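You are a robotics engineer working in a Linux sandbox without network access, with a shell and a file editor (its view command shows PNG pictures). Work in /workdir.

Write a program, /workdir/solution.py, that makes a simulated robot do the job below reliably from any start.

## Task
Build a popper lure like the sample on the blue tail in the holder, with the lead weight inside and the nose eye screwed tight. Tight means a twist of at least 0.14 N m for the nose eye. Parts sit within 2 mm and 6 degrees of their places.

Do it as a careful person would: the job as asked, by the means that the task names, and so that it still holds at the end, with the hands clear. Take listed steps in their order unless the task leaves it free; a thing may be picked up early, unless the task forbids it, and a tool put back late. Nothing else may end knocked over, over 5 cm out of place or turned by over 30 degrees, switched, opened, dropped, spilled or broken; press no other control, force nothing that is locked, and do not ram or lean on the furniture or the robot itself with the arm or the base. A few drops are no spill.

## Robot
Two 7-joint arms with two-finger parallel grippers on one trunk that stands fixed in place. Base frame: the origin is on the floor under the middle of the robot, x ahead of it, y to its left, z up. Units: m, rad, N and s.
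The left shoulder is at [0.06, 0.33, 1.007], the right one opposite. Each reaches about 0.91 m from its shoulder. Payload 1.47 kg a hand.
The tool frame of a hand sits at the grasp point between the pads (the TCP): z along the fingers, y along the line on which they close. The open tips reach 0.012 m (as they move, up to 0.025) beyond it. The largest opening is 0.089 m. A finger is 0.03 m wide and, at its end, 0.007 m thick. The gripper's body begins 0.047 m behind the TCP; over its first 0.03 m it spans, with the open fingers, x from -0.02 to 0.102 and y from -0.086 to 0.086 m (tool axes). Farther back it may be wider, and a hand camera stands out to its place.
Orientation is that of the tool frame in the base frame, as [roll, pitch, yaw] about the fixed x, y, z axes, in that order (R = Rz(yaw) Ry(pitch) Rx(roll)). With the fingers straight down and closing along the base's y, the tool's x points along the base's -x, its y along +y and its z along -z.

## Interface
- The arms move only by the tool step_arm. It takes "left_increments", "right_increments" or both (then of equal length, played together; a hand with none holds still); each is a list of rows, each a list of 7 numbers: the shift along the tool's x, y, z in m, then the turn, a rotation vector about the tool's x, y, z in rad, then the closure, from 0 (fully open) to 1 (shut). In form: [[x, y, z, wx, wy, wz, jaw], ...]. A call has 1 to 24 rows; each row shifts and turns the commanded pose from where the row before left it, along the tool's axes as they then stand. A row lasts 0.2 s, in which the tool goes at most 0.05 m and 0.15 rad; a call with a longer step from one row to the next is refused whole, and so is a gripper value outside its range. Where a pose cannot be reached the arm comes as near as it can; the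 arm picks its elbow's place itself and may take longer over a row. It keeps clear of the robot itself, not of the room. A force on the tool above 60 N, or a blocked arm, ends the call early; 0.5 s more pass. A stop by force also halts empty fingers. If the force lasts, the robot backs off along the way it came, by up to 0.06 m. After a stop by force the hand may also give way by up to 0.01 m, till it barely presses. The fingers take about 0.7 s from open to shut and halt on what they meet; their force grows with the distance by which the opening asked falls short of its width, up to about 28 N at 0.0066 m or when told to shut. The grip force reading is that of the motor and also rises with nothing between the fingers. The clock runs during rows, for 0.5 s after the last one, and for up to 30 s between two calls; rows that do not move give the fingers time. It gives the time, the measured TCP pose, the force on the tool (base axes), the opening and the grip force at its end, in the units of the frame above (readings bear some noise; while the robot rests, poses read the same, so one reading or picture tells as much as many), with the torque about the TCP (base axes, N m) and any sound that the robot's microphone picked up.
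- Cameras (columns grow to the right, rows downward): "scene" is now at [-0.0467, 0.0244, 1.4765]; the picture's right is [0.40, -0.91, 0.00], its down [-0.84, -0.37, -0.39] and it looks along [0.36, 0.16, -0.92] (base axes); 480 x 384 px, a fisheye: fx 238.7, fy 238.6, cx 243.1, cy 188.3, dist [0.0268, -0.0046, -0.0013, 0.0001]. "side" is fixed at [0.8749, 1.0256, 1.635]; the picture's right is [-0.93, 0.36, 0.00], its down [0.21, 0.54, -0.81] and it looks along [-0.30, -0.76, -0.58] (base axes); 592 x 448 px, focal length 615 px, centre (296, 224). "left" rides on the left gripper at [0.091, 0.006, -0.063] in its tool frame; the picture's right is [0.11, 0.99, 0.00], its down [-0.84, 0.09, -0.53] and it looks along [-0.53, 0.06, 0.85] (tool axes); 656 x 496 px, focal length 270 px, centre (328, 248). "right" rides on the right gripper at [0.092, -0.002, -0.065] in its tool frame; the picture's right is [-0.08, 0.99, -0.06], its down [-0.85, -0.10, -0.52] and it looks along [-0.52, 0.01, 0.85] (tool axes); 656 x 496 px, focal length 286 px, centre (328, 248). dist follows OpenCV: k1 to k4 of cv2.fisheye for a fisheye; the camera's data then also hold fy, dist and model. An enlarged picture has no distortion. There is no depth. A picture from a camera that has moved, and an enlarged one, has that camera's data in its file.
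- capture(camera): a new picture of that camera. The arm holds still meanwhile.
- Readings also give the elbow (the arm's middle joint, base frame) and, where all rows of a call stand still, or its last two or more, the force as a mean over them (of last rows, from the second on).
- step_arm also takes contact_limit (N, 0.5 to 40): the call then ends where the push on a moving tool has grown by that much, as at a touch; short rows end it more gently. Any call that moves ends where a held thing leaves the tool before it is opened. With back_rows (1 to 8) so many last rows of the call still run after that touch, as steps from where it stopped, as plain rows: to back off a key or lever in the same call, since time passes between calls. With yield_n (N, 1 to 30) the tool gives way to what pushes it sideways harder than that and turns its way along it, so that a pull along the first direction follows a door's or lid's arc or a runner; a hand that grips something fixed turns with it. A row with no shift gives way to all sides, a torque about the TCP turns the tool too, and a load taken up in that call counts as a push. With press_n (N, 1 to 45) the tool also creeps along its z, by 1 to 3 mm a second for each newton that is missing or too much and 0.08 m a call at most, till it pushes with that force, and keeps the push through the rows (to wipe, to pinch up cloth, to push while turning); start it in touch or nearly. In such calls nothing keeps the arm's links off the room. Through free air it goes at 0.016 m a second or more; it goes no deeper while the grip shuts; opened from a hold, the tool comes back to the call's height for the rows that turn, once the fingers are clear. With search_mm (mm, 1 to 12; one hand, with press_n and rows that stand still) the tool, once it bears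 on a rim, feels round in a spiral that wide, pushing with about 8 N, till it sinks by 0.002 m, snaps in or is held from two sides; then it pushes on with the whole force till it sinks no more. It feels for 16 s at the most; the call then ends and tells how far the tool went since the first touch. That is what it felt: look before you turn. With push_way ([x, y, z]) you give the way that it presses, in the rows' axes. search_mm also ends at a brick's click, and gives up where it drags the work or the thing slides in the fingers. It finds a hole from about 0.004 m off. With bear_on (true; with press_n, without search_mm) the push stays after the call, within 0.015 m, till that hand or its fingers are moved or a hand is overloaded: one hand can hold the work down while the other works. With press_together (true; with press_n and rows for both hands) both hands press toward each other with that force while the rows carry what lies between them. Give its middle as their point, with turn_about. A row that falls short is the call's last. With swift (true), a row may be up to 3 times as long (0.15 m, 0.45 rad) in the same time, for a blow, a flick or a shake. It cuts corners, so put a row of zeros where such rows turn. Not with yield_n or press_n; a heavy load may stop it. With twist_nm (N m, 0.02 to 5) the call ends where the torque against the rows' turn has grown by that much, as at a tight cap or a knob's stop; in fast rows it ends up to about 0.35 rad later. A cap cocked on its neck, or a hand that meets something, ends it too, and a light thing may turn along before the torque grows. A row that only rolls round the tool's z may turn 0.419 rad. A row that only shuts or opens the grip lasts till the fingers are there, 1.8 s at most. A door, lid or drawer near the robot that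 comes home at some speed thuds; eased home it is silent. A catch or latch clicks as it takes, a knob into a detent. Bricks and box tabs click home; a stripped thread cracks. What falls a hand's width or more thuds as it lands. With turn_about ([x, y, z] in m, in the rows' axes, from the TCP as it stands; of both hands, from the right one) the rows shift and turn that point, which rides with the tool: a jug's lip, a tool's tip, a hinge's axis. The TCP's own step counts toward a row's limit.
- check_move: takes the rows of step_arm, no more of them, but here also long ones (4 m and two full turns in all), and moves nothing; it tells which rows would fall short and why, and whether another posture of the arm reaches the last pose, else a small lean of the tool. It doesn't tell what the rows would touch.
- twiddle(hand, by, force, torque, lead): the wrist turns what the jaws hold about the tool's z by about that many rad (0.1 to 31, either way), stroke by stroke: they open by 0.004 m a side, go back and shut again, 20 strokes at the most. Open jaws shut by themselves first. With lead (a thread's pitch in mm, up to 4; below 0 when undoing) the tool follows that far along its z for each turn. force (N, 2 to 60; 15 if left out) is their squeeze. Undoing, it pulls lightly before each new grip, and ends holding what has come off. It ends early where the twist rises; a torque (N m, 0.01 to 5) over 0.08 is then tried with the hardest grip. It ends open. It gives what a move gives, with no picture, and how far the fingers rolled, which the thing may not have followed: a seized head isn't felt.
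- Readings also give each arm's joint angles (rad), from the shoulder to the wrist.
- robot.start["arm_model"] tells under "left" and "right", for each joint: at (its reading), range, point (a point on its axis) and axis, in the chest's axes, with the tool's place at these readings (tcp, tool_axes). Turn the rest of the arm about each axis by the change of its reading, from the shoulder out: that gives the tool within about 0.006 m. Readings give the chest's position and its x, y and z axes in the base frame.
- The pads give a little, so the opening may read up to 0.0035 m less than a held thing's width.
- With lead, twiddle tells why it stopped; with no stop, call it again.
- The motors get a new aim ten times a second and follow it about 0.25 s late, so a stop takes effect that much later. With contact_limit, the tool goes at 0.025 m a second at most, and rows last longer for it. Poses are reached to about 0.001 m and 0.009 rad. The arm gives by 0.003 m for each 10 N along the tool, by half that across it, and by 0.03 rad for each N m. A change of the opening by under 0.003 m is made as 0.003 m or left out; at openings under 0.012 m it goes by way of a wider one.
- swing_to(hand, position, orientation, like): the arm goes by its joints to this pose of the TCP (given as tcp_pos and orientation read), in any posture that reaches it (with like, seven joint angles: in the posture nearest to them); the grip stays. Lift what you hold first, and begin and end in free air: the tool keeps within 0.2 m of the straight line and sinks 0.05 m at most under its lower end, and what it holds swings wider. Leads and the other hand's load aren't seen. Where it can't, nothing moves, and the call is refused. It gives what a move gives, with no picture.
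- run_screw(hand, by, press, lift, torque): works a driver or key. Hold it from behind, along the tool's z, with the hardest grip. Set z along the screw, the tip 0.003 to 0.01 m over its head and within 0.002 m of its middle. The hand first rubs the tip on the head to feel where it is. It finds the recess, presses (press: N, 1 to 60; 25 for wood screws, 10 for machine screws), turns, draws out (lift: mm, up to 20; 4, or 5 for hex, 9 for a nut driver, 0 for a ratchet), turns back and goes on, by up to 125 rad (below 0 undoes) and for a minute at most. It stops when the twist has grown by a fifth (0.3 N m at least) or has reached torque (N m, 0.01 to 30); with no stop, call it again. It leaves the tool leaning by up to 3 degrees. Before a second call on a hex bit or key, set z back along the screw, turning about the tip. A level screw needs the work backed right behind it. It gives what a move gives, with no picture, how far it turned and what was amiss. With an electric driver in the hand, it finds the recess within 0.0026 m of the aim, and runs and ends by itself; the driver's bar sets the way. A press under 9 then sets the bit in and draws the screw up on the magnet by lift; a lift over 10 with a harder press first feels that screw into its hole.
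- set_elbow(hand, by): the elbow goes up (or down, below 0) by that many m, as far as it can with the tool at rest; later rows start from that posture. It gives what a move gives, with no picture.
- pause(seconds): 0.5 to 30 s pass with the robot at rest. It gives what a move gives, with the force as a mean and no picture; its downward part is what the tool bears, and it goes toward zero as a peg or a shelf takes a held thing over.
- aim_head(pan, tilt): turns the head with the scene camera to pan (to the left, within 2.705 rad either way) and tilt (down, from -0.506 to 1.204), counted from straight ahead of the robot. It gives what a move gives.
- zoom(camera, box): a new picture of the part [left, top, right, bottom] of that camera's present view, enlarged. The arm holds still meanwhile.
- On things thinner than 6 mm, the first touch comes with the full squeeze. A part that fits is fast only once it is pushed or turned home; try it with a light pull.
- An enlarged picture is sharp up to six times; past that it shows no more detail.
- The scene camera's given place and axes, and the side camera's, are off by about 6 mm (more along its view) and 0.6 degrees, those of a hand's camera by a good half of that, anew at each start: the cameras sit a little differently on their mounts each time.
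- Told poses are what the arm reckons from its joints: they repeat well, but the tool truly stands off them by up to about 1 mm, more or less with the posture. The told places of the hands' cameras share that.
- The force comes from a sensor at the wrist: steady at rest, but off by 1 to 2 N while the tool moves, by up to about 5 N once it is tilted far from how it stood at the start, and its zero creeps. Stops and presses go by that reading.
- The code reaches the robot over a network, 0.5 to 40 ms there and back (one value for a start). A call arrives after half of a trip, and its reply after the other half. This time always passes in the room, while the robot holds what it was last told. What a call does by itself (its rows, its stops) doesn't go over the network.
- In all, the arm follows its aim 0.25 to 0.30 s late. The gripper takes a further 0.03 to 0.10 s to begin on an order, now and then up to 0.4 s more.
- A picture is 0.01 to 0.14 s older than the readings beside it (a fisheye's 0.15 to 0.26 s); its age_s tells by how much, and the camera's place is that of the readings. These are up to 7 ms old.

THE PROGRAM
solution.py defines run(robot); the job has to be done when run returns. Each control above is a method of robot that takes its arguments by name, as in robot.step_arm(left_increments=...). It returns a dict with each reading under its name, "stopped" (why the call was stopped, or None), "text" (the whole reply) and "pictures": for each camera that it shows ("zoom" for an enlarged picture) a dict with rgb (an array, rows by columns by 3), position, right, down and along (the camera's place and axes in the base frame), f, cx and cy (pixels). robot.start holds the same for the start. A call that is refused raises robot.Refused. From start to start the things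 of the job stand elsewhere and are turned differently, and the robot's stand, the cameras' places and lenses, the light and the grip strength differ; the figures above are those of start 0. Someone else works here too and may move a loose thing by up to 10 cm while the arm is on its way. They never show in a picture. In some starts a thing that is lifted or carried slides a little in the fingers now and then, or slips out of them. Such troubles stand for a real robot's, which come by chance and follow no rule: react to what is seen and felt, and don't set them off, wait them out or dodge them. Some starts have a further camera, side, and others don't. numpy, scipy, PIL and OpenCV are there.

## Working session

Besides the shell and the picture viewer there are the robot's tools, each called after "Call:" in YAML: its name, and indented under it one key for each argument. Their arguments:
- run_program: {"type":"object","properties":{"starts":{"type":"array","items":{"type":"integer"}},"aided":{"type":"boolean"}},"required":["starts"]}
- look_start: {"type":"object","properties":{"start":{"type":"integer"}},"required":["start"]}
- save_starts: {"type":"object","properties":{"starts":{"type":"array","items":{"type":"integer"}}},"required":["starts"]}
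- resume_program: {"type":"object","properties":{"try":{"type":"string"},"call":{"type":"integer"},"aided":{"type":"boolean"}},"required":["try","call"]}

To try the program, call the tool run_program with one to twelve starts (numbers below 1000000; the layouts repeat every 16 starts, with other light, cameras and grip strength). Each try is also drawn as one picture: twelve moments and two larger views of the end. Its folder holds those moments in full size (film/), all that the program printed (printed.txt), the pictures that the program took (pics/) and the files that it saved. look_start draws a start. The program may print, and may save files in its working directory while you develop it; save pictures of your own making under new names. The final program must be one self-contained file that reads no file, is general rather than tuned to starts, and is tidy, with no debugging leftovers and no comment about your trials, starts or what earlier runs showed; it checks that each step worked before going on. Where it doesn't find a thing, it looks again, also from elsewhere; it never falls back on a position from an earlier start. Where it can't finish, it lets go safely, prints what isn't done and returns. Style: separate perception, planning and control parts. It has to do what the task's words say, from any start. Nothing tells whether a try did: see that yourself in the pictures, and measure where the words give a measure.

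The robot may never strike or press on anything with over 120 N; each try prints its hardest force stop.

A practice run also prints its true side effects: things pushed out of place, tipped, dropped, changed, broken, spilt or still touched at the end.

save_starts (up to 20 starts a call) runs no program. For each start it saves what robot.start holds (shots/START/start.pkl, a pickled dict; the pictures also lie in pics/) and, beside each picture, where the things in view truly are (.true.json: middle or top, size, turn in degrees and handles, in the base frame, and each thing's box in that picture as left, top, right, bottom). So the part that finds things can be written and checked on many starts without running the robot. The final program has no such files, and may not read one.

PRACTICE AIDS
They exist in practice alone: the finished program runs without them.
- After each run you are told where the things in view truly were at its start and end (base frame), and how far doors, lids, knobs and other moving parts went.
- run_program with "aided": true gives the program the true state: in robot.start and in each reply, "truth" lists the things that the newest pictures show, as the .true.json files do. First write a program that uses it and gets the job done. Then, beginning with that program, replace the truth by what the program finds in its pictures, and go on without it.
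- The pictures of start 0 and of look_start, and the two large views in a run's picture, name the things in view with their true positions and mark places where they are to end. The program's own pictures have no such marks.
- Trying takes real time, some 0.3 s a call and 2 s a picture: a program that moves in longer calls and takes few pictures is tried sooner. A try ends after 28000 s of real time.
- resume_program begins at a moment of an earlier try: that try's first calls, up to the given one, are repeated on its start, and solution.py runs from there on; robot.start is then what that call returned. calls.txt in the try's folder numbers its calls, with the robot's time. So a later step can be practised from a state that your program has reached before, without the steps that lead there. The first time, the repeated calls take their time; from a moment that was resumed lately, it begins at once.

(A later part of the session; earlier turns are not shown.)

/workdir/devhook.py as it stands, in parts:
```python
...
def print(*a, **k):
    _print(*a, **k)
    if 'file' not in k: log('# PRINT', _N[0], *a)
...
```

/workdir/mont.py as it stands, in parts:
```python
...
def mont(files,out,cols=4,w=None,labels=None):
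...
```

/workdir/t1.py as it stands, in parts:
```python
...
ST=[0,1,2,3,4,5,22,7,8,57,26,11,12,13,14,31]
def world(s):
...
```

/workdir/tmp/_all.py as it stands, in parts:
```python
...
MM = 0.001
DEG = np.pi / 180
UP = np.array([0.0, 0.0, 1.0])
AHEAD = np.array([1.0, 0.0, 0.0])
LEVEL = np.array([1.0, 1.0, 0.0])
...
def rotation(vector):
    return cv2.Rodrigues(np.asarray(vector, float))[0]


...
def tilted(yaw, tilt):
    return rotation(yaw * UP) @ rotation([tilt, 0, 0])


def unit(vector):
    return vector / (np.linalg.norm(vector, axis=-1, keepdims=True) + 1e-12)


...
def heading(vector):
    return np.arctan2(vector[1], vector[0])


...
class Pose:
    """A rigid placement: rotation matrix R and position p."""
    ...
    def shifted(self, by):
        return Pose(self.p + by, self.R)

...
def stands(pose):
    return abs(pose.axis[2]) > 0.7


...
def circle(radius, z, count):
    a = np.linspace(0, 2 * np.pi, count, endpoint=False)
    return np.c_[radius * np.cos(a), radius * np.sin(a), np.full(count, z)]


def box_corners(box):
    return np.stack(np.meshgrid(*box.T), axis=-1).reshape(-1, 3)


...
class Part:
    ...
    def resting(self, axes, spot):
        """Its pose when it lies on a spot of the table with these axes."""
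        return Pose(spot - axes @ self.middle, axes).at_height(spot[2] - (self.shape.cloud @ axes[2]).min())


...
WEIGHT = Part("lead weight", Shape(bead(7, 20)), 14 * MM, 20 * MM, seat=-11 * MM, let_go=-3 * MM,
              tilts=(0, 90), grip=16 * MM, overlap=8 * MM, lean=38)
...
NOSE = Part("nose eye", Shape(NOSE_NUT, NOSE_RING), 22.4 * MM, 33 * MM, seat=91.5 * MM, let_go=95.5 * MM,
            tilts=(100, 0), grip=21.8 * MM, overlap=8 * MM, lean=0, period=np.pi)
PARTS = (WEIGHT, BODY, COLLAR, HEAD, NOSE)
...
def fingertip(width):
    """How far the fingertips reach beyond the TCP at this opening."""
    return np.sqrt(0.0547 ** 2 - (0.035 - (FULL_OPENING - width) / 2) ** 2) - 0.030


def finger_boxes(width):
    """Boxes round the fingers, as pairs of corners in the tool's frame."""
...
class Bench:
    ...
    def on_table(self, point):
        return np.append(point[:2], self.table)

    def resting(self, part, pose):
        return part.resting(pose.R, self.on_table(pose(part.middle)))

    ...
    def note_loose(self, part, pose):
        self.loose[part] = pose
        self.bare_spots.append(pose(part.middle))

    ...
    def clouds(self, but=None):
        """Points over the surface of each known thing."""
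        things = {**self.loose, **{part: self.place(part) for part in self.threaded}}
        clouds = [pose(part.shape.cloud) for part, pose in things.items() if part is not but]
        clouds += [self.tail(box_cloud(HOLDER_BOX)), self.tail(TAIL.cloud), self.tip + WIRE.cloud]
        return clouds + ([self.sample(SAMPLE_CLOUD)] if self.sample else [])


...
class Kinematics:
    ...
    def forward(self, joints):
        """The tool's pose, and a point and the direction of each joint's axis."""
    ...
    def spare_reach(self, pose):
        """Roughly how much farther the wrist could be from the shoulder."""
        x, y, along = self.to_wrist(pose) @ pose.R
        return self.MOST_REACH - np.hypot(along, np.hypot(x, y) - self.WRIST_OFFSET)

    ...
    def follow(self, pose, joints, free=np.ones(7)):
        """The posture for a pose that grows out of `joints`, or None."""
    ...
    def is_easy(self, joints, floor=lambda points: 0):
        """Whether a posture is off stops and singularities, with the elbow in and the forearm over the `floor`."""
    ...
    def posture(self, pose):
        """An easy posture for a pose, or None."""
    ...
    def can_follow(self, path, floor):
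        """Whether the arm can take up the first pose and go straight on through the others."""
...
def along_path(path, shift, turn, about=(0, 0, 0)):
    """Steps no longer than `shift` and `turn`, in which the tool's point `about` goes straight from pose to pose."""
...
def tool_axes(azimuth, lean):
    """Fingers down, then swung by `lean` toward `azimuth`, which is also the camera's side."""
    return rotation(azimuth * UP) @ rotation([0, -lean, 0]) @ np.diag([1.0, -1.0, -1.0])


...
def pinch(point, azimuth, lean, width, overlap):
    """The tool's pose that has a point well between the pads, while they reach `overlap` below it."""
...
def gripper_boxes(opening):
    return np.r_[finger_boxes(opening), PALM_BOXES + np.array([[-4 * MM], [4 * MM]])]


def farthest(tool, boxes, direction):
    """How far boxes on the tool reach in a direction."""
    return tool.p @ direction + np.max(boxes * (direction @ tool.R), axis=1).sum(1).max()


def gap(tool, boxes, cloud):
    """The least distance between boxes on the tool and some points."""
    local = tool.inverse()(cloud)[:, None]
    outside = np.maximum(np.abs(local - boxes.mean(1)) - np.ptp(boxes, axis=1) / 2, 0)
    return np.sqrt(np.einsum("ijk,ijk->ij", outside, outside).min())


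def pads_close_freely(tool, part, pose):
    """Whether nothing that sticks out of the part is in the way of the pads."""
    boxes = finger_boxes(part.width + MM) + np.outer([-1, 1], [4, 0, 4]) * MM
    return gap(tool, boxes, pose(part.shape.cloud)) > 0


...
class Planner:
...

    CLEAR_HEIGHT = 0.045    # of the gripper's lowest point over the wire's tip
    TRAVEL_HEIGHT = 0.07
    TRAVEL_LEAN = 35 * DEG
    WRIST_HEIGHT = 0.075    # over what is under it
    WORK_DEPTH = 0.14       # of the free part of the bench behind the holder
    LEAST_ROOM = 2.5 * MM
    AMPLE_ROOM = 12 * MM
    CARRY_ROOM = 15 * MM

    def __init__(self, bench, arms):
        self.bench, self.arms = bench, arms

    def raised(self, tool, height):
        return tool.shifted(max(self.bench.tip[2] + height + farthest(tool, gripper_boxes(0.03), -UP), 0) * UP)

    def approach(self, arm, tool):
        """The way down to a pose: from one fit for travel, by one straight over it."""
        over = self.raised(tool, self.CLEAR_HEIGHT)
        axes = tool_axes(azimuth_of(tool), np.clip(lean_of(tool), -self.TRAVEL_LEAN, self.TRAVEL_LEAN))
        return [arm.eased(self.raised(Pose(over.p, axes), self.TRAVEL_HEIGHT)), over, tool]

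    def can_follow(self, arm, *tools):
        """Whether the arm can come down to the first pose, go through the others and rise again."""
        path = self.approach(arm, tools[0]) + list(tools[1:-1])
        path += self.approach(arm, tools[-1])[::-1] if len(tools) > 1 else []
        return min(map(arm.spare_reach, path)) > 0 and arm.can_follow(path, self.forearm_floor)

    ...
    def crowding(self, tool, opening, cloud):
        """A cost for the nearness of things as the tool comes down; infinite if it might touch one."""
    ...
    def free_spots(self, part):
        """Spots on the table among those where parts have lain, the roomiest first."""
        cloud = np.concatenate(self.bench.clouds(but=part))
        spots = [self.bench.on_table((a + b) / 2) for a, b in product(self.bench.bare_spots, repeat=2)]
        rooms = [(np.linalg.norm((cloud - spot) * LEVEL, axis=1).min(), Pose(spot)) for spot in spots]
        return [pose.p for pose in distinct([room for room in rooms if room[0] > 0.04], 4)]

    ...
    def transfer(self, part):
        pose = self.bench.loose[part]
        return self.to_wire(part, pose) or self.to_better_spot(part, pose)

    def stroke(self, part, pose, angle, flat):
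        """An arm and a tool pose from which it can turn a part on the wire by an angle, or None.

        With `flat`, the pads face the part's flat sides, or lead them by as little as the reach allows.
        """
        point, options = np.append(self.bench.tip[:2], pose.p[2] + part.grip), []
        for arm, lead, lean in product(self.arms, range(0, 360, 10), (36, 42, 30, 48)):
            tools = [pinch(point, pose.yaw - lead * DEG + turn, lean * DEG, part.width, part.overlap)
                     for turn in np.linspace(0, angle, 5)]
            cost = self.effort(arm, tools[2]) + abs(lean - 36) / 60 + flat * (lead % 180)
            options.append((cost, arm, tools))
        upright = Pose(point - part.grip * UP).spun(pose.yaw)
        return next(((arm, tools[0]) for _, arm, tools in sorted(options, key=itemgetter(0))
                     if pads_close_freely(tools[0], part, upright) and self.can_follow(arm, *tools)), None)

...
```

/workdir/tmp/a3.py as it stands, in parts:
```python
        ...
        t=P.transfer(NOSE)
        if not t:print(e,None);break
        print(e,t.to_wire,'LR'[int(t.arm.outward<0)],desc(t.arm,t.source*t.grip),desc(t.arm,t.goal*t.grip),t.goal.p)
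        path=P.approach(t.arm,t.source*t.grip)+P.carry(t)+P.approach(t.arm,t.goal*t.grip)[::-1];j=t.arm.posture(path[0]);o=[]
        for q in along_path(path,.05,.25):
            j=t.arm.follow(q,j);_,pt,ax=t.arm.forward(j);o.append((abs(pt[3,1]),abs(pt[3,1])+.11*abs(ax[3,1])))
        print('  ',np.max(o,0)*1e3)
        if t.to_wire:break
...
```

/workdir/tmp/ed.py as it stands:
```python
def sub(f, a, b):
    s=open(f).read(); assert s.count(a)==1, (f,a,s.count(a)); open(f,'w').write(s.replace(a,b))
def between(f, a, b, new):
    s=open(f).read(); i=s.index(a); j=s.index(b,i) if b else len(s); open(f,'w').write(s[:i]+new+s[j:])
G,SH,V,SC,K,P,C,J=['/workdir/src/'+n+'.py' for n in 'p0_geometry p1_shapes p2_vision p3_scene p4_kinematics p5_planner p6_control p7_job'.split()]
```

```bash
cd /workdir && cat > t5.py <<'E'
"""Monte Carlo: dropped parts -> is there a plan?  t5.py N seed"""
from t1 import *
from scipy.spatial import cKDTree
def case(k):
    rng=np.random.default_rng(k);s=ST[rng.integers(16)];b,P=world(s);part=PARTS[k%5]
    for p in PARTS[:k%5]: del b.loose[p];b.threaded.append(p)
    tree=cKDTree(np.concatenate(b.clouds(but=part))[:,:2]);tree3=cKDTree(np.concatenate(b.clouds(but=part)))
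    src=b.loose[part].p
    while True:
        spot=b.on_table(src+rng.uniform(0,.9)*(b.tail.p-src)+rng.normal(0,.02,3));tilt=rng.choice(part.tilts,p={1:[1],2:[.35,.65] if part is WEIGHT else [.95,.05],3:[.45,.5,.05]}[len(part.tilts)])
        pose=part.resting(tilted(rng.uniform(0,6.28),tilt*DEG),spot)
        if tree.query(pose(part.shape.cloud)[:,:2])[0].min()>.0025:break
    if not stands(pose) and part is not NOSE:
        d=pose.R[:,0]*np.sign(pose.R[:,0]@(b.tail.p-src)+.03)
        for _ in range(rng.integers(100)):
            if tree3.query(pose(part.shape.cloud))[0].min()<.002 or pose.p[0]<b.tail.p[0]-.14:break
            pose=pose.shifted(d*MM)
    b.loose[part]=pose
    names=[p.name for p in b.loose if p is not part]+['stack']*len(b.threaded)+['holder','tail','wire','sample']
    near=min((cKDTree(c).query(pose(part.shape.cloud))[0].min(),n) for c,n in zip(b.clouds(but=part),names))
    return s,b,P,part,'%d lay%d %s tilt%d rel %s yaw %d near %s %.0f'%(k,s%16,part.name,tilt,np.round((pose(part.middle)-b.tail.p)[:2]*1e3),pose.yaw/DEG,near[1],near[0]*1e3)
if __name__=='__main__':
  ks=range(int(sys.argv[1]),int(sys.argv[2])) if len(sys.argv)==3 else map(int,sys.argv[1:]);n=bad=0
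  for k in ks:
    s,b,P,part,txt=case(k);t0=time.time();r=''
    for _ in range(4):
        t=P.transfer(part)
        if not t or t.to_wire:break
        r+=' relay '+t.part.name;b.note_loose(t.part,t.goal)
    n+=1;ok=t and t.to_wire;bad+=not ok
    if not ok or time.time()-t0>10 or len(sys.argv)>3:print(txt,r,'OK' if ok else 'NONE','%.0fs'%(time.time()-t0),flush=True)
  print(bad,'of',n)
E
OMP_NUM_THREADS=1 timeout 570 python3 t5.py 0 200
```

```text
0 lay13 lead weight tilt0 rel [-30. -47.] yaw -51 near holder 4  NONE 1s
1 lay7 white body tilt87 rel [ -5. -67.] yaw 118 near holder 2  NONE 0s
2 lay13 hook collar tilt0 rel [-23.  77.] yaw 67 near holder 19  NONE 0s
15 lay14 lead weight tilt0 rel [-43. -18.] yaw -101 near holder 10  NONE 1s
18 lay14 red head tilt88 rel [31. 97.] yaw -33 near sample 1  NONE 0s
30 lay1 lead weight tilt90 rel [-9. 48.] yaw 117 near holder 2  NONE 0s
40 lay8 lead weight tilt90 rel [36. 92.] yaw 171 near sample 2  NONE 0s
44 lay10 nose eye tilt100 rel [-49.  -7.] yaw 58 near holder 8  NONE 0s
46 lay8 white body tilt87 rel [ 32. -84.] yaw 19 near sample 2  NONE 0s
47 lay1 hook collar tilt0 rel [-62. -22.] yaw 72 near red head 12  NONE 0s
49 lay0 nose eye tilt100 rel [-34.  52.] yaw -57 near holder 7  NONE 0s
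50 lay12 lead weight tilt90 rel [ 41. -54.] yaw 23 near sample 2  NONE 0s
55 lay15 lead weight tilt90 rel [-42.  70.] yaw 97 near nose eye 2  NONE 0s
59 lay12 nose eye tilt100 rel [-46.   1.] yaw 124 near holder 6  NONE 0s
60 lay2 lead weight tilt90 rel [ 74. 133.] yaw -11 near sample 10  NONE 0s
61 lay6 white body tilt87 rel [-100.  -44.] yaw 56 near nose eye 2  NONE 0s
63 lay7 red head tilt88 rel [-11.  97.] yaw 65 near sample 29  NONE 0s
68 lay7 red head tilt88 rel [ 7. 72.] yaw -19 near holder 5  NONE 0s
69 lay0 nose eye tilt100 rel [-41.  30.] yaw -13 near holder 6  NONE 0s
70 lay10 lead weight tilt90 rel [ 11. -46.] yaw 74 near holder 2  NONE 0s
76 lay9 white body tilt87 rel [-55. -10.] yaw 52 near holder 2  NONE 0s
81 lay0 white body tilt87 rel [-24. -68.] yaw 167 near holder 7  NONE 0s
89 lay13 nose eye tilt100 rel [ -6. -66.] yaw -38 near holder 13  NONE 2s
91 lay11 white body tilt87 rel [ -5. -64.] yaw 109 near holder 1  NONE 0s
93 lay15 red head tilt180 rel [ 25. 162.] yaw -4 near sample 28  NONE 2s
96 lay13 white body tilt87 rel [-48. -40.] yaw 33 near holder 2  NONE 0s
97 lay2 hook collar tilt0 rel [12. 77.] yaw 146 near sample 14  NONE 0s
99 lay15 nose eye tilt100 rel [-55.  36.] yaw 111 near holder 12  NONE 0s
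100 lay12 lead weight tilt90 rel [ -0. -46.] yaw -82 near holder 2  NONE 0s
105 lay4 lead weight tilt90 rel [-19. 119.] yaw 71 near hook collar 2  NONE 0s
108 lay0 red head tilt88 rel [143. 130.] yaw -54 near sample 10  NONE 0s
109 lay8 nose eye tilt100 rel [ 14. -58.] yaw 54 near holder 7  NONE 0s
110 lay9 lead weight tilt90 rel [17. 51.] yaw 24 near holder 2  NONE 0s
113 lay4 red head tilt180 rel [ -93. -142.] yaw 178 near holder 102  NONE 2s
118 lay6 red head tilt88 rel [13. 69.] yaw -62 near holder 2  NONE 0s
119 lay6 nose eye tilt100 rel [-42. -15.] yaw -157 near holder 7  NONE 0s
120 lay5 lead weight tilt90 rel [-28. -41.] yaw -164 near holder 2  NONE 0s
123 lay0 red head tilt88 rel [132. 152.] yaw -27 near sample 19  NONE 0s
125 lay7 lead weight tilt90 rel [-27. -99.] yaw -77 near white body 2  NONE 0s
129 lay8 nose eye tilt0 rel [ 23. -80.] yaw 16 near sample 22  NONE 0s
131 lay7 white body tilt180 rel [-19. -65.] yaw -38 near holder 7  NONE 1s
134 lay12 nose eye tilt100 rel [-43.  -8.] yaw 14 near holder 7  NONE 0s
136 lay15 white body tilt87 rel [-7. 91.] yaw 54 near sample 19  NONE 0s
140 lay10 lead weight tilt90 rel [  26. -150.] yaw 11 near sample 33  NONE 0s
143 lay14 red head tilt88 rel [-32.  59.] yaw 113 near holder 2  NONE 0s
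145 lay8 lead weight tilt90 rel [-75. 137.] yaw 97 near hook collar 1  NONE 0s
148 lay1 red head tilt180 rel [-107.  -49.] yaw -2 near nose eye 46  NONE 2s
150 lay8 lead weight tilt90 rel [ 1. 70.] yaw -63 near holder 23  NONE 0s
151 lay11 white body tilt87 rel [-49. -60.] yaw -43 near holder 10  NONE 0s
155 lay1 lead weight tilt90 rel [-4. 81.] yaw 50 near holder 33  NONE 0s
163 lay7 red head tilt88 rel [ 27. 113.] yaw 132 near sample 1  NONE 0s
166 lay14 white body tilt87 rel [-53. -12.] yaw 156 near holder 2  NONE 0s
171 lay12 white body tilt87 rel [15. 83.] yaw 128 near sample 4  NONE 0s
175 lay11 lead weight tilt90 rel [ 3. 50.] yaw -25 near holder 2  NONE 0s
179 lay15 nose eye tilt100 rel [-30.  53.] yaw -105 near holder 7  NONE 0s
180 lay3 lead weight tilt90 rel [-55.  28.] yaw 106 near holder 18  NONE 0s
184 lay5 nose eye tilt100 rel [  5. -66.] yaw 140 near holder 15  NONE 0s
189 lay6 nose eye tilt100 rel [-46. -40.] yaw 68 near holder 8  NONE 0s
191 lay1 white body tilt87 rel [ 4. 72.] yaw -43 near holder 5  NONE 0s
192 lay13 hook collar tilt0 rel [-9. 68.] yaw -159 near holder 10  NONE 0s
196 lay4 white body tilt87 rel [ -4. -66.] yaw 113 near holder 2  NONE 0s
61 of 200
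```

```bash
cd /workdir && cat > tmp/a5.py <<'E'
from t5 import *
def options(P,part,pose,leans,skews,endwise,extra):
    b=P.bench;point=pose(part.grip*UP);square=heading(pose.axis);width=part.width
    if stands(pose):
        point[2]=b.table+part.grip;square,skews=pose.yaw+np.pi/2,(0,) if part is NOSE else range(0,180,15)
        if endwise:return
    elif endwise: point=pose(part.middle);square+=np.pi/2;width=part.height;skews=(0,)
    overlap=min(part.overlap,point[2]-b.table-.0006);cloud=np.concatenate(b.clouds(but=part))
    for side,skew,lean in product((0,180),skews,leans):
        tool=pinch(point,square+(side+skew)*DEG,lean*DEG,width,overlap)
        if (endwise or pads_close_freely(pinch(point,square+(side+skew*(part is NOSE or stands(pose)))*DEG,lean*DEG,width,overlap),part,pose)) and P.crowding(tool,width+extra*MM,cloud)<np.inf and any(P.can_follow(a,tool) for a in P.arms):return True
L0=(-45,-25,0,10,25,38,50);L1=(-55,-45,-35,-25,-12,0,10,18,25,38,50,60)
tot=np.zeros(6,int)
for k in range(200):
    s,b,P,part,txt=case(k);pose=b.loose[part];S=(0,-15,15,-30,30);S0=S if part is NOSE else (0,)
    if options(P,part,pose,L0,S0,0,12):continue
    r=[0,options(P,part,pose,L1,S0,0,12),options(P,part,pose,L1,S,0,12),options(P,part,pose,L1,S0,0,7),options(P,part,pose,L1,S0,1,12)];r=[bool(x) for x in r];r.append(any(r))
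    tot+=1-np.array(r)
    if not r[-1]:print(txt)
print(tot)
E
OMP_NUM_THREADS=1 timeout 570 python3 tmp/a5.py
```

```text
0 lay13 lead weight tilt0 rel [-30. -47.] yaw -51 near holder 4
1 lay7 white body tilt87 rel [ -5. -67.] yaw 118 near holder 2
2 lay13 hook collar tilt0 rel [-23.  77.] yaw 67 near holder 19
15 lay14 lead weight tilt0 rel [-43. -18.] yaw -101 near holder 10
30 lay1 lead weight tilt90 rel [-9. 48.] yaw 117 near holder 2
40 lay8 lead weight tilt90 rel [36. 92.] yaw 171 near sample 2
44 lay10 nose eye tilt100 rel [-49.  -7.] yaw 58 near holder 8
47 lay1 hook collar tilt0 rel [-62. -22.] yaw 72 near red head 12
50 lay12 lead weight tilt90 rel [ 41. -54.] yaw 23 near sample 2
55 lay15 lead weight tilt90 rel [-42.  70.] yaw 97 near nose eye 2
59 lay12 nose eye tilt100 rel [-46.   1.] yaw 124 near holder 6
60 lay2 lead weight tilt90 rel [ 74. 133.] yaw -11 near sample 10
68 lay7 red head tilt88 rel [ 7. 72.] yaw -19 near holder 5
69 lay0 nose eye tilt100 rel [-41.  30.] yaw -13 near holder 6
70 lay10 lead weight tilt90 rel [ 11. -46.] yaw 74 near holder 2
76 lay9 white body tilt87 rel [-55. -10.] yaw 52 near holder 2
91 lay11 white body tilt87 rel [ -5. -64.] yaw 109 near holder 1
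99 lay15 nose eye tilt100 rel [-55.  36.] yaw 111 near holder 12
100 lay12 lead weight tilt90 rel [ -0. -46.] yaw -82 near holder 2
109 lay8 nose eye tilt100 rel [ 14. -58.] yaw 54 near holder 7
110 lay9 lead weight tilt90 rel [17. 51.] yaw 24 near holder 2
118 lay6 red head tilt88 rel [13. 69.] yaw -62 near holder 2
119 lay6 nose eye tilt100 rel [-42. -15.] yaw -157 near holder 7
120 lay5 lead weight tilt90 rel [-28. -41.] yaw -164 near holder 2
125 lay7 lead weight tilt90 rel [-27. -99.] yaw -77 near white body 2
129 lay8 nose eye tilt0 rel [ 23. -80.] yaw 16 near sample 22
134 lay12 nose eye tilt100 rel [-43.  -8.] yaw 14 near holder 7
166 lay14 white body tilt87 rel [-53. -12.] yaw 156 near holder 2
175 lay11 lead weight tilt90 rel [ 3. 50.] yaw -25 near holder 2
179 lay15 nose eye tilt100 rel [-30.  53.] yaw -105 near holder 7
180 lay3 lead weight tilt90 rel [-55.  28.] yaw 106 near holder 18
184 lay5 nose eye tilt100 rel [  5. -66.] yaw 140 near holder 15
189 lay6 nose eye tilt100 rel [-46. -40.] yaw 68 near holder 8
191 lay1 white body tilt87 rel [ 4. 72.] yaw -43 near holder 5
192 lay13 hook collar tilt0 rel [-9. 68.] yaw -159 near holder 10
196 lay4 white body tilt87 rel [ -4. -66.] yaw 113 near holder 2
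[55 51 41 51 42 36]
```

```bash
cd /workdir && cat > tmp/e2.py <<'E'
from ed import *
sub(P,"    def stroke(self",'''    def push_ways(self, part):
        """Directions in which a part is free to slide on the table, those that lead into the open first."""
        cloud, middle = np.concatenate(self.bench.clouds(but=part)), self.bench.loose[part](part.middle)
        offset, options = (middle - self.bench.tail.p) * LEVEL, []
        for way in circle(1, 0, 24):
            rooms = [room_at(middle + run * way, cloud) for run in np.linspace(0, self.PUSH_LENGTH, 6)]
            on_bench = np.linalg.norm(offset + self.PUSH_LENGTH * way) < max(np.linalg.norm(offset), self.WORK_DEPTH)
            if on_bench and min(rooms) > min(rooms[0] - 2 * MM, max(part.width, part.height) / 2):
                options.append((0.02 * way @ AHEAD - rooms[-1], way))
        return [way for _, way in sorted(options, key=itemgetter(0))]

    def push(self, part):
        """An arm, and the ends of a move in which its shut fingers slide a part into the open; or None."""
        others, own = np.concatenate(self.bench.clouds(but=part)), self.bench.loose[part](part.shape.cloud)
        spot = self.bench.on_table(self.bench.loose[part](part.middle))
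        for way, side, roll in product(self.push_ways(part), (90, -90, 0, 180), (0, 20, -20, 40, -40)):
            axes = tool_axes(heading(way) + side * DEG, 0) @ rotation([roll * DEG, 0, 0])
            tool = Pose(spot - fingertip(0) * axes[:, 2], axes)
            tool = tool.shifted((spot[2] + 1.5 * MM + farthest(tool, finger_boxes(0), -UP)) * UP)
            run_up = 15 * MM
            while self.crowding(tool.shifted(-run_up * way), 0, own) == np.inf:
                run_up += 5 * MM
            path = [tool.shifted(run * way) for run in np.linspace(0, self.PUSH_LENGTH, 4) - run_up]
            if all(self.crowding(tool, 0, others) < np.inf for tool in path):
                for arm in self.arms:
                    if self.can_follow(arm, *path):
                        return arm, path[0], path[-1]
        return None

    def stroke(self''')
sub(P,"    CARRY_ROOM = 15 * MM\n","    CARRY_ROOM = 15 * MM\n    PUSH_LENGTH = 55 * MM\n")
sub(P,"rooms = [(np.linalg.norm((cloud - spot) * LEVEL, axis=1).min(), Pose(spot)) for spot in spots]","rooms = [(room_at(spot, cloud), Pose(spot)) for spot in spots]")
sub(P,"def pads_close_freely",'''def room_at(spot, cloud):
    """The level distance from a spot to the nearest of some points."""
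    return np.linalg.norm((cloud - spot) * LEVEL, axis=1).min()


def pads_close_freely''')
sub('t5.py',"        if not t or t.to_wire:break\n","""        if not t:
            u=P.push(part)
            if not u:break
            r+=' push';b.loose[part]=b.loose[part].shifted((u[2].p-u[1].p)*.9);continue
        if t.to_wire:break
""")
sub('t5.py',"range(4):","range(6):")
sub('t5.py',"time.time()-t0>10","time.time()-t0>15 or r.count('push')>1")
E
PYTHONPATH=tmp python3 tmp/e2.py; OMP_NUM_THREADS=1 timeout 570 python3 t5.py 0 200
```

```text
0 lay13 lead weight tilt0 rel [-30. -47.] yaw -51 near holder 4  push NONE 4s
1 lay7 white body tilt87 rel [ -5. -67.] yaw 118 near holder 2  NONE 1s
2 lay13 hook collar tilt0 rel [-23.  77.] yaw 67 near holder 19  NONE 2s
15 lay14 lead weight tilt0 rel [-43. -18.] yaw -101 near holder 10  NONE 1s
18 lay14 red head tilt88 rel [31. 97.] yaw -33 near sample 1  push NONE 2s
30 lay1 lead weight tilt90 rel [-9. 48.] yaw 117 near holder 2  NONE 1s
40 lay8 lead weight tilt90 rel [36. 92.] yaw 171 near sample 2  NONE 1s
44 lay10 nose eye tilt100 rel [-49.  -7.] yaw 58 near holder 8  push push OK 2s
46 lay8 white body tilt87 rel [ 32. -84.] yaw 19 near sample 2  NONE 1s
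47 lay1 hook collar tilt0 rel [-62. -22.] yaw 72 near red head 12  NONE 1s
50 lay12 lead weight tilt90 rel [ 41. -54.] yaw 23 near sample 2  NONE 1s
55 lay15 lead weight tilt90 rel [-42.  70.] yaw 97 near nose eye 2  NONE 1s
60 lay2 lead weight tilt90 rel [ 74. 133.] yaw -11 near sample 10  NONE 0s
63 lay7 red head tilt88 rel [-11.  97.] yaw 65 near sample 29  push push push OK 3s
68 lay7 red head tilt88 rel [ 7. 72.] yaw -19 near holder 5  NONE 1s
69 lay0 nose eye tilt100 rel [-41.  30.] yaw -13 near holder 6  NONE 1s
70 lay10 lead weight tilt90 rel [ 11. -46.] yaw 74 near holder 2  NONE 1s
76 lay9 white body tilt87 rel [-55. -10.] yaw 52 near holder 2  push push OK 3s
81 lay0 white body tilt87 rel [-24. -68.] yaw 167 near holder 7  push push OK 2s
91 lay11 white body tilt87 rel [ -5. -64.] yaw 109 near holder 1  NONE 1s
93 lay15 red head tilt180 rel [ 25. 162.] yaw -4 near sample 28  push push push push push push NONE 14s
97 lay2 hook collar tilt0 rel [12. 77.] yaw 146 near sample 14  NONE 1s
100 lay12 lead weight tilt90 rel [ -0. -46.] yaw -82 near holder 2  NONE 0s
105 lay4 lead weight tilt90 rel [-19. 119.] yaw 71 near hook collar 2  NONE 0s
108 lay0 red head tilt88 rel [143. 130.] yaw -54 near sample 10  NONE 2s
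109 lay8 nose eye tilt100 rel [ 14. -58.] yaw 54 near holder 7  NONE 1s
110 lay9 lead weight tilt90 rel [17. 51.] yaw 24 near holder 2  NONE 1s
113 lay4 red head tilt180 rel [ -93. -142.] yaw 178 near holder 102  push push push push push push NONE 15s
118 lay6 red head tilt88 rel [13. 69.] yaw -62 near holder 2  NONE 1s
119 lay6 nose eye tilt100 rel [-42. -15.] yaw -157 near holder 7  push push OK 2s
123 lay0 red head tilt88 rel [132. 152.] yaw -27 near sample 19  NONE 2s
125 lay7 lead weight tilt90 rel [-27. -99.] yaw -77 near white body 2  NONE 1s
129 lay8 nose eye tilt0 rel [ 23. -80.] yaw 16 near sample 22  NONE 1s
131 lay7 white body tilt180 rel [-19. -65.] yaw -38 near holder 7  push push push push push push NONE 13s
134 lay12 nose eye tilt100 rel [-43.  -8.] yaw 14 near holder 7  push push OK 2s
136 lay15 white body tilt87 rel [-7. 91.] yaw 54 near sample 19  NONE 1s
148 lay1 red head tilt180 rel [-107.  -49.] yaw -2 near nose eye 46  push push push push push push NONE 13s
150 lay8 lead weight tilt90 rel [ 1. 70.] yaw -63 near holder 23  push push OK 1s
155 lay1 lead weight tilt90 rel [-4. 81.] yaw 50 near holder 33  push NONE 1s
171 lay12 white body tilt87 rel [15. 83.] yaw 128 near sample 4  NONE 0s
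175 lay11 lead weight tilt90 rel [ 3. 50.] yaw -25 near holder 2  NONE 1s
180 lay3 lead weight tilt90 rel [-55.  28.] yaw 106 near holder 18  push push OK 1s
191 lay1 white body tilt87 rel [ 4. 72.] yaw -43 near holder 5  NONE 1s
192 lay13 hook collar tilt0 rel [-9. 68.] yaw -159 near holder 10  NONE 1s
196 lay4 white body tilt87 rel [ -4. -66.] yaw 113 near holder 2  NONE 1s
37 of 200
```

```bash
cd /workdir && cat > tmp/a6.py <<'E'
from t5 import *
ims=[];ks=list(map(int,sys.argv[1:]))
for k in ks:
    s,b,P,part,txt=case(k);im=np.full((400,500,3),255,np.uint8)
    px=lambda p:(int(250-(p[1]-b.tail.p[1])*1200),int(200-(p[0]-b.tail.p[0])*1200))
    for c in b.clouds(but=part):
        for p in c[np.argsort(c[:,2])]:cv2.circle(im,px(p),1,[int(max(200-(p[2]-b.table)*3000,0))]*3,-1)
    for p in b.loose[part](part.shape.cloud):cv2.circle(im,px(p),1,(255,0,0),-1)
    m=b.loose[part](part.middle)
    for w in P.push_ways(part):cv2.line(im,px(m),px(m+.05*w),(0,160,0))
    u=P.push(part)
    if u:
        for t in u[1:]:
            for bx in finger_boxes(0)[[0,4]]:cv2.polylines(im,[cv2.convexHull(np.array([px(p) for p in t(box_corners(bx))]))],True,(0,0,255))
    ims.append(im)
mont(ims,'tmp/m.png',4,labels=ks)
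E
OMP_NUM_THREADS=1 timeout 570 python3 tmp/a6.py 1 2 15 30 40 47 55 69 70 105 125 136 192 110 109 97
```

```text
(no output)
```

View /workdir/tmp/m.png

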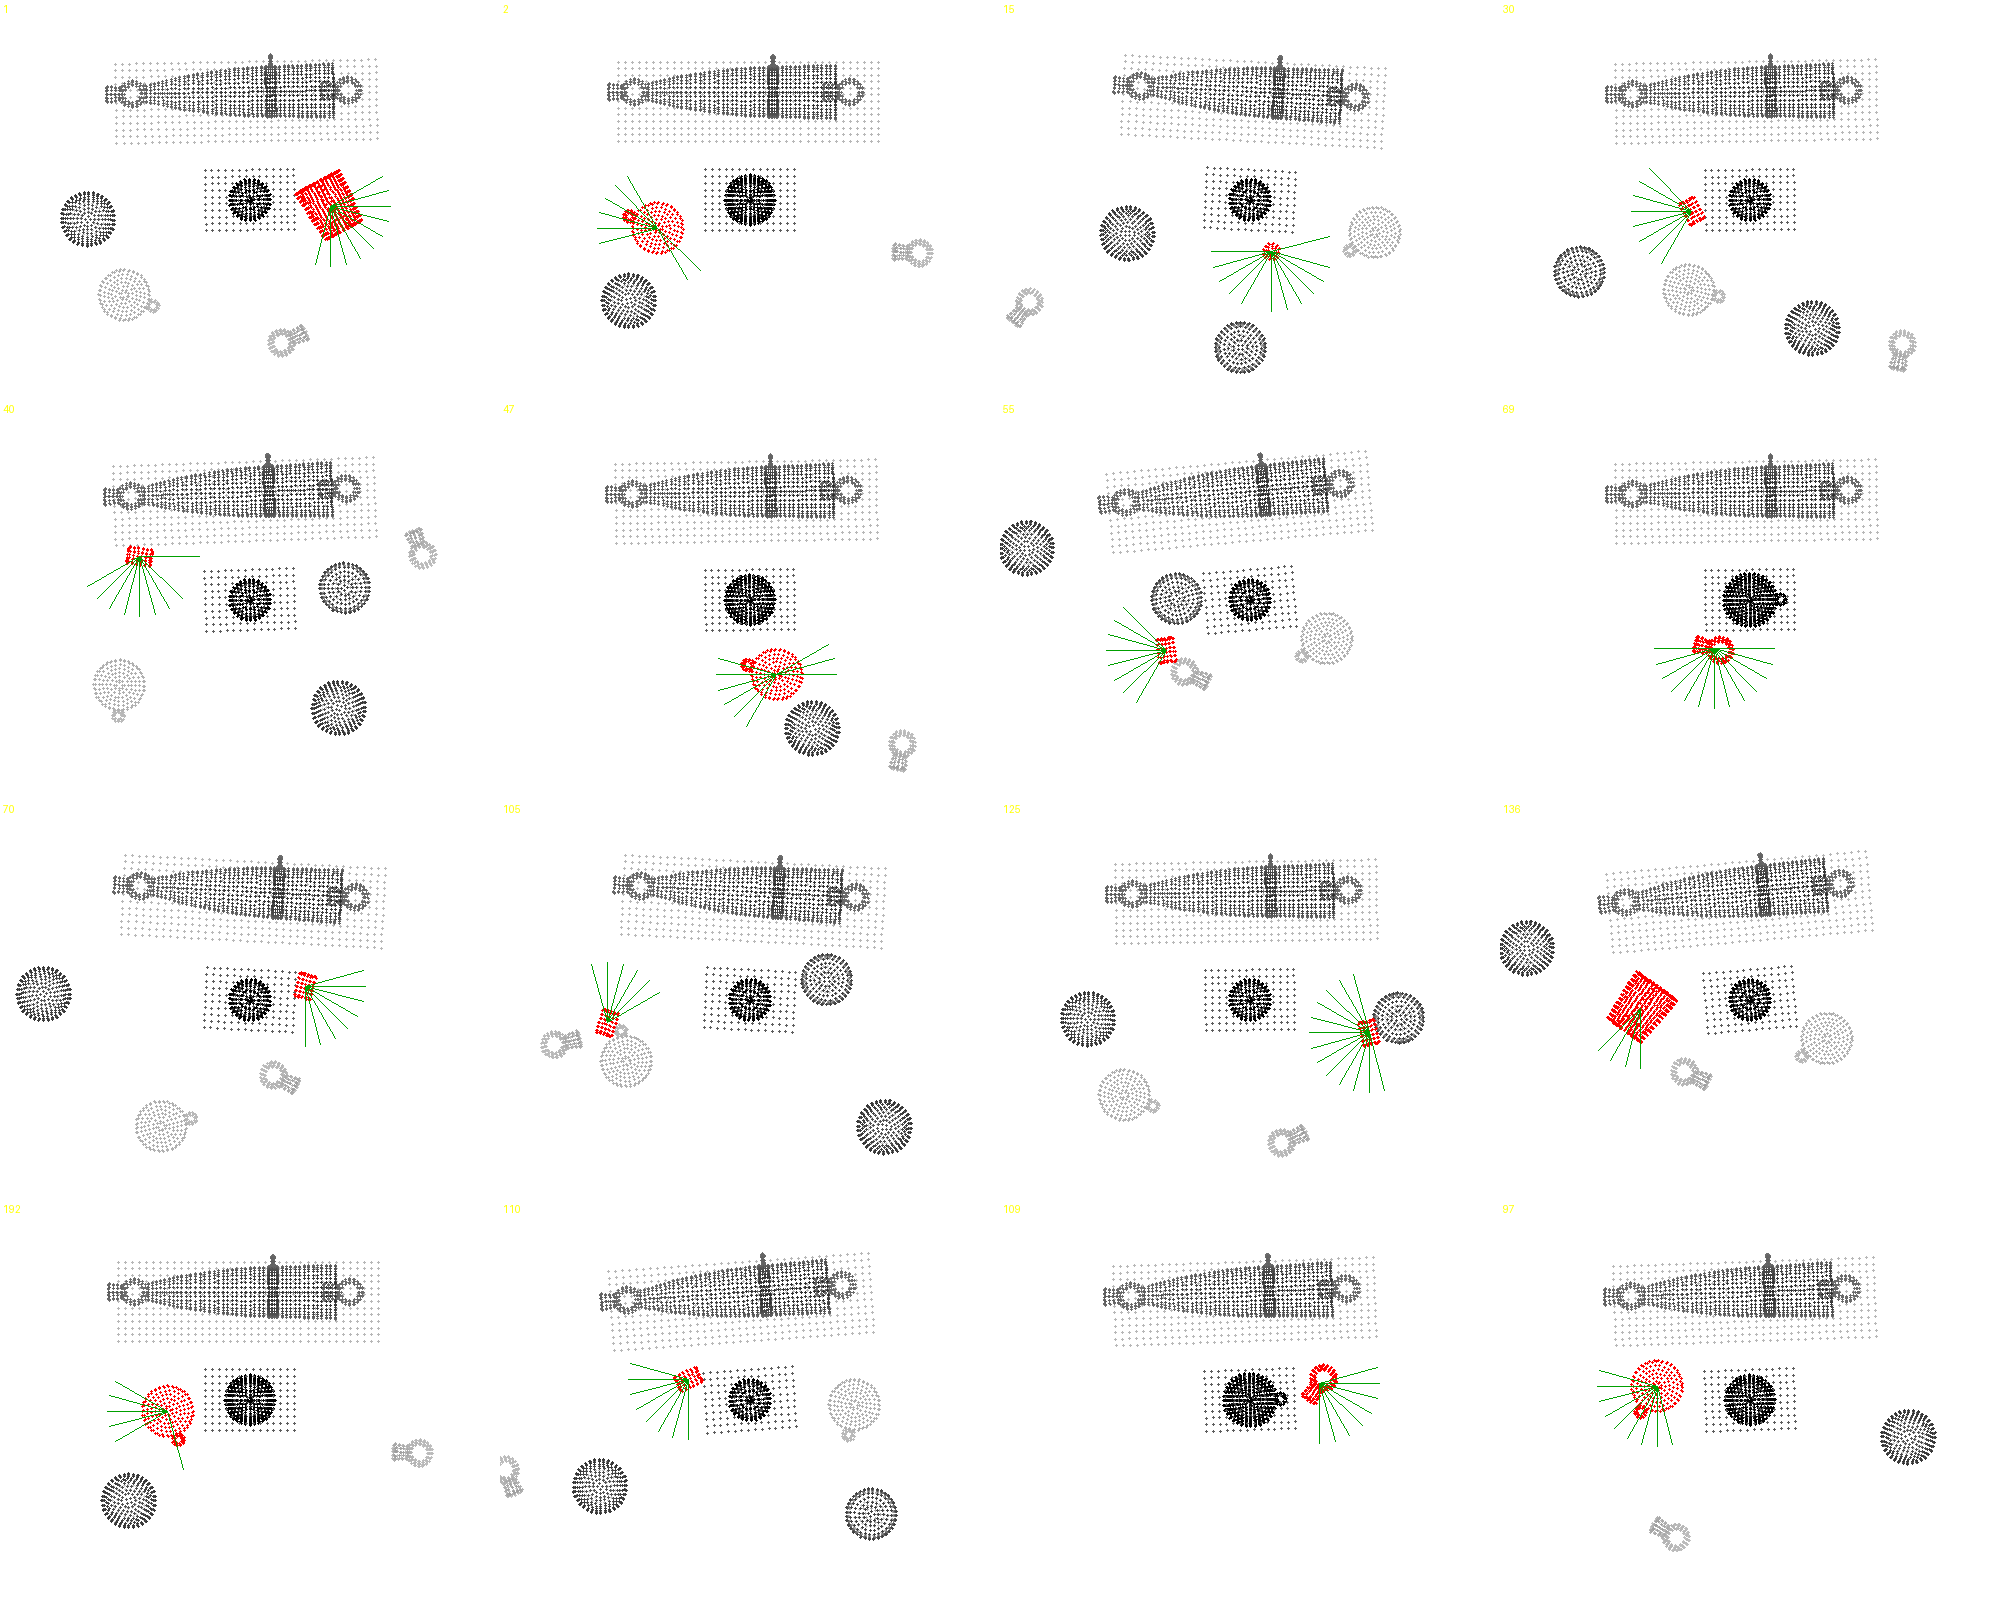

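```bash
cd /workdir && cat > tmp/a7.py <<'E'
from t5 import *
for k in (69,15,70,40):
    s,b,P,part,txt=case(k);self=P;print(txt)
    others, own = np.concatenate(self.bench.clouds(but=part)), self.bench.loose[part](part.shape.cloud)
    spot = self.bench.on_table(self.bench.loose[part](part.middle));R=[]
    for way, side, roll in product(self.push_ways(part), (90, -90, 0, 180), (0, 20, -20, 40, -40)):
            axes = tool_axes(heading(way) + side * DEG, 0) @ rotation([roll * DEG, 0, 0])
            tool = Pose(spot - fingertip(0) * axes[:, 2], axes)
            tool = tool.shifted((spot[2] + 1.5 * MM + farthest(tool, finger_boxes(0), -UP)) * UP)
            run_up = 15 * MM
            while self.crowding(tool.shifted(-run_up * way), 0, own) == np.inf:
                run_up += 5 * MM
            path = [tool.shifted(run * way) for run in np.linspace(0, self.PUSH_LENGTH, 4) - run_up]
            g=min((gap(t,gripper_boxes(0)[i:i+1],others),i) for t in path for i in range(13))
            R.append((round(g[0]*1e3,1),g[1],round(heading(way)/DEG),side,roll,round(run_up*1e3),[P.can_follow(a,*path) for a in P.arms]))
    for r in sorted(R)[::-1][:5]:print('  ',*r)
E
OMP_NUM_THREADS=1 timeout 570 python3 tmp/a7.py
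```

```text
69 lay0 nose eye tilt100 rel [-41.  30.] yaw -13 near holder 6
   9.7 4 90 180 40 35 [False, False]
   9.7 4 -90 0 40 40 [False, False]
   9.7 0 90 0 -40 35 [False, False]
   9.7 0 -90 180 -40 40 [False, False]
   7.5 4 -105 0 40 40 [False, np.False_]
15 lay14 lead weight tilt0 rel [-43. -18.] yaw -101 near holder 10
   0.0 8 120 180 40 30 [np.True_, False]
   0.0 8 120 0 -40 30 [False, False]
   0.0 8 90 90 20 30 [False, np.False_]
   0.0 8 90 90 0 25 [False, np.False_]
   0.0 8 90 90 -20 20 [np.False_, False]
70 lay10 lead weight tilt90 rel [ 11. -46.] yaw 74 near holder 2
   0.0 4 180 0 -40 30 [np.False_, np.False_]
   0.0 0 180 180 40 30 [np.False_, np.False_]
   0.0 0 180 180 20 30 [np.False_, np.False_]
   0.0 0 180 180 0 30 [np.False_, np.False_]
   0.0 0 180 180 -20 30 [np.False_, np.False_]
40 lay8 lead weight tilt90 rel [36. 92.] yaw 171 near sample 2
   3.7 8 -90 180 -40 30 [False, np.False_]
   2.3 0 -90 180 -20 30 [False, np.False_]
   1.8 4 -90 0 0 30 [np.False_, np.False_]
   1.8 0 -90 180 0 30 [np.False_, np.False_]
   0.0 11 -90 0 40 30 [False, np.False_]
```

```bash
cd /workdir && cat > tmp/a8.py <<'E'
from t5 import *
s,b,P,part,txt=case(69);spot=b.on_table(b.loose[part](part.middle))
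for az,roll in ((-90,40),(90,-40),(-90,28)):
  axes=tool_axes(az*DEG,0)@rotation([roll*DEG,0,0]);tool=Pose(spot-fingertip(0)*axes[:,2]+.006*UP,axes)
  for a in P.arms:
    path=P.approach(a,tool);j=a.posture(path[0]);print(az,roll,a.outward,tool.axis,[round(a.spare_reach(p),3) for p in path],j)
    if j is None:continue
    for q in along_path(path,.1,.4):
        j=a.follow(q,j);print('   ',j,a.is_easy(j),a.is_easy(j,P.forearm_floor),a.forward(j)[1][5])
E
OMP_NUM_THREADS=1 timeout 570 python3 tmp/a8.py
```

```text
-90 40 1.0 [ 0.64  0.   -0.77] [np.float64(0.028), np.float64(0.203), np.float64(0.246)] [ 0.3   0.45  0.    1.15  0.    1.54 -1.27]
    [ 0.35  0.14 -0.02  1.72 -0.13  0.96 -1.18] True True [0.48 0.18 1.27]
    [ 0.36 -0.01 -0.03  2.08 -0.5   0.45 -0.86] True True [0.43 0.2  1.21]
    [ 0.34  0.09 -0.05  2.17 -0.73  0.28 -0.63] False False [0.44 0.22 1.14]
    [ 0.4   0.24 -0.16  2.16 -1.12  0.14 -0.24] False False [0.46 0.23 1.08]
    [ 0.54  0.45 -0.34  2.04 -1.66  0.03  0.36] False False [0.49 0.23 1.03]
-90 40 -1.0 [ 0.64  0.   -0.77] [np.float64(0.023), np.float64(0.031), np.float64(0.066)] [ 0.71  0.48  0.    1.11 -0.    1.56  2.28]
    [ 0.82  0.51 -0.06  1.17 -0.23  1.21  2.4 ] True True [0.44 0.05 1.28]
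    [ 0.94  0.63 -0.17  1.15 -0.5   0.92  2.61] False False [0.44 0.09 1.22]
    [ 0.95  0.67 -0.2   1.31 -0.55  0.75  2.72] False False [0.45 0.09 1.15]
    [ 0.97  0.75 -0.24  1.38 -0.61  0.61  2.83] False False [0.45 0.08 1.08]
    [ 0.98  0.88 -0.28  1.39 -0.65  0.5   2.94] False False [0.46 0.08 1.01]
90 -40 1.0 [ 0.64 -0.   -0.77] [np.float64(0.028), np.float64(0.203), np.float64(0.246)] [0.3  0.45 0.   1.15 0.   1.54 1.87]
    [ 0.35  0.14 -0.02  1.72 -0.13  0.96  1.97] True True [0.48 0.18 1.27]
    [ 0.36 -0.01 -0.03  2.08 -0.5   0.45  2.29] True True [0.43 0.2  1.21]
    [ 0.34  0.09 -0.05  2.17 -0.73  0.28  2.51] False False [0.44 0.22 1.14]
    [ 0.4   0.24 -0.16  2.16 -1.12  0.14  2.9 ] False False [0.46 0.23 1.08]
    [ 0.54  0.45 -0.34  2.04 -1.66  0.03  3.5 ] False False [0.49 0.23 1.03]
90 -40 -1.0 [ 0.64 -0.   -0.77] [np.float64(0.023), np.float64(0.031), np.float64(0.066)] [ 0.71  0.48  0.    1.11 -0.    1.56 -0.86]
    [ 0.82  0.51 -0.06  1.17 -0.23  1.21 -0.74] True True [0.44 0.05 1.28]
    [ 0.94  0.63 -0.17  1.15 -0.5   0.92 -0.53] False False [0.44 0.09 1.22]
    [ 0.95  0.67 -0.2   1.31 -0.55  0.75 -0.42] False False [0.45 0.09 1.15]
    [ 0.97  0.75 -0.24  1.38 -0.61  0.61 -0.31] False False [0.45 0.08 1.08]
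    [ 0.98  0.88 -0.28  1.39 -0.65  0.5  -0.2 ] False False [0.46 0.08 1.01]
-90 28 1.0 [ 0.47  0.   -0.88] [np.float64(0.025), np.float64(0.153), np.float64(0.211)] [ 0.3   0.47  0.    1.12  0.    1.55 -1.27]
    [ 0.34  0.22 -0.01  1.56 -0.08  1.12 -1.22] True True [0.5  0.18 1.28]
    [ 0.37  0.07 -0.03  1.88 -0.23  0.73 -1.09] True True [0.46 0.19 1.24]
    [ 0.36  0.14 -0.04  2.02 -0.29  0.54 -1.03] True True [0.46 0.19 1.16]
    [ 0.38  0.25 -0.07  2.09 -0.38  0.35 -0.93] True True [0.46 0.2  1.09]
    [ 0.42  0.41 -0.15  2.11 -0.5   0.17 -0.8 ] False False [0.47 0.21 1.02]
-90 28 -1.0 [ 0.47  0.   -0.88] [np.float64(0.023), np.float64(-0.008), np.float64(0.038)] [ 0.7   0.48  0.    1.11 -0.    1.56  2.27]
    [ 0.78  0.61 -0.03  0.98 -0.15  1.37  2.34] True True [0.46 0.05 1.29]
    [ 0.84  0.83 -0.1   0.73 -0.28  1.24  2.41] False False [0.47 0.1  1.25]
    [ 0.85  0.78 -0.11  1.03 -0.32  1.    2.49] False False [0.48 0.09 1.17]
    [ 0.86  0.82 -0.12  1.17 -0.34  0.83  2.55] False False [0.48 0.09 1.1 ]
    [ 0.86  0.91 -0.14  1.22 -0.37  0.69  2.61] False False [0.48 0.09 1.03]
```

```bash
cd /workdir && cat > tmp/e2.py <<'E'
from ed import *
between(P,"    def push(self","    def stroke(self",'''    def push(self, part):
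        """An arm, and the ends of a move in which its shut fingers slide a part into the open; or None."""
        others, own = np.concatenate(self.bench.clouds(but=part)), self.bench.loose[part](part.shape.cloud)
        ways = self.push_ways(part)
        point = self.bench.on_table(self.bench.loose[part](part.middle)) + 5 * MM * UP
        point += part.width / 5 * unit(sum(ways, np.zeros(3)))
        tools = [pinch(point, azimuth * DEG, lean * DEG, 0, 4 * MM)
                 for lean in (0, 25, -25, 38, 50, -45, 60) for azimuth in range(0, 360, 15)]
        stances = [(arm, tool) for tool in tools if self.crowding(tool, 0, others) < np.inf
                   for arm in self.arms if self.can_follow(arm, tool)]
        for way, (arm, tool) in product(ways, stances):
            path = [tool, tool.shifted(0.6 * self.PUSH_LENGTH * way)]
            while self.crowding(path[0], 0, own) == np.inf:
                path.insert(0, path[0].shifted(-5 * MM * way))
            if all(self.crowding(tool, 0, others) < np.inf for tool in path) and self.can_follow(arm, *path):
                return arm, path[0], path[-1]
        return None

''')
sub('t5.py',"(u[2].p-u[1].p)*.9","unit(u[2].p-u[1].p)*.045")
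E
PYTHONPATH=tmp python3 tmp/e2.py; OMP_NUM_THREADS=1 timeout 570 python3 t5.py 0 200 | grep NONE
```

```text
0 lay13 lead weight tilt0 rel [-30. -47.] yaw -51 near holder 4  NONE 1s
15 lay14 lead weight tilt0 rel [-43. -18.] yaw -101 near holder 10  NONE 2s
18 lay14 red head tilt88 rel [31. 97.] yaw -33 near sample 1  push NONE 8s
30 lay1 lead weight tilt90 rel [-9. 48.] yaw 117 near holder 2  NONE 0s
40 lay8 lead weight tilt90 rel [36. 92.] yaw 171 near sample 2  push NONE 2s
46 lay8 white body tilt87 rel [ 32. -84.] yaw 19 near sample 2  NONE 2s
50 lay12 lead weight tilt90 rel [ 41. -54.] yaw 23 near sample 2  NONE 1s
55 lay15 lead weight tilt90 rel [-42.  70.] yaw 97 near nose eye 2  NONE 1s
60 lay2 lead weight tilt90 rel [ 74. 133.] yaw -11 near sample 10  NONE 0s
68 lay7 red head tilt88 rel [ 7. 72.] yaw -19 near holder 5  NONE 2s
70 lay10 lead weight tilt90 rel [ 11. -46.] yaw 74 near holder 2  NONE 0s
91 lay11 white body tilt87 rel [ -5. -64.] yaw 109 near holder 1  NONE 1s
93 lay15 red head tilt180 rel [ 25. 162.] yaw -4 near sample 28  push push push push push push NONE 22s
97 lay2 hook collar tilt0 rel [12. 77.] yaw 146 near sample 14  NONE 2s
100 lay12 lead weight tilt90 rel [ -0. -46.] yaw -82 near holder 2  NONE 0s
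105 lay4 lead weight tilt90 rel [-19. 119.] yaw 71 near hook collar 2  NONE 1s
108 lay0 red head tilt88 rel [143. 130.] yaw -54 near sample 10  push NONE 3s
110 lay9 lead weight tilt90 rel [17. 51.] yaw 24 near holder 2  NONE 0s
113 lay4 red head tilt180 rel [ -93. -142.] yaw 178 near holder 102  push push push push push push NONE 22s
118 lay6 red head tilt88 rel [13. 69.] yaw -62 near holder 2  NONE 2s
120 lay5 lead weight tilt90 rel [-28. -41.] yaw -164 near holder 2  NONE 0s
123 lay0 red head tilt88 rel [132. 152.] yaw -27 near sample 19  push NONE 6s
125 lay7 lead weight tilt90 rel [-27. -99.] yaw -77 near white body 2  NONE 0s
131 lay7 white body tilt180 rel [-19. -65.] yaw -38 near holder 7  push push push push push push NONE 21s
136 lay15 white body tilt87 rel [-7. 91.] yaw 54 near sample 19  NONE 2s
145 lay8 lead weight tilt90 rel [-75. 137.] yaw 97 near hook collar 1  NONE 0s
148 lay1 red head tilt180 rel [-107.  -49.] yaw -2 near nose eye 46  push push push push push push NONE 22s
155 lay1 lead weight tilt90 rel [-4. 81.] yaw 50 near holder 33  push push push push push push NONE 9s
171 lay12 white body tilt87 rel [15. 83.] yaw 128 near sample 4  NONE 1s
175 lay11 lead weight tilt90 rel [ 3. 50.] yaw -25 near holder 2  NONE 0s
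180 lay3 lead weight tilt90 rel [-55.  28.] yaw 106 near holder 18  NONE 1s
191 lay1 white body tilt87 rel [ 4. 72.] yaw -43 near holder 5  NONE 2s
192 lay13 hook collar tilt0 rel [-9. 68.] yaw -159 near holder 10  NONE 1s
196 lay4 white body tilt87 rel [ -4. -66.] yaw 113 near holder 2  NONE 2s
```

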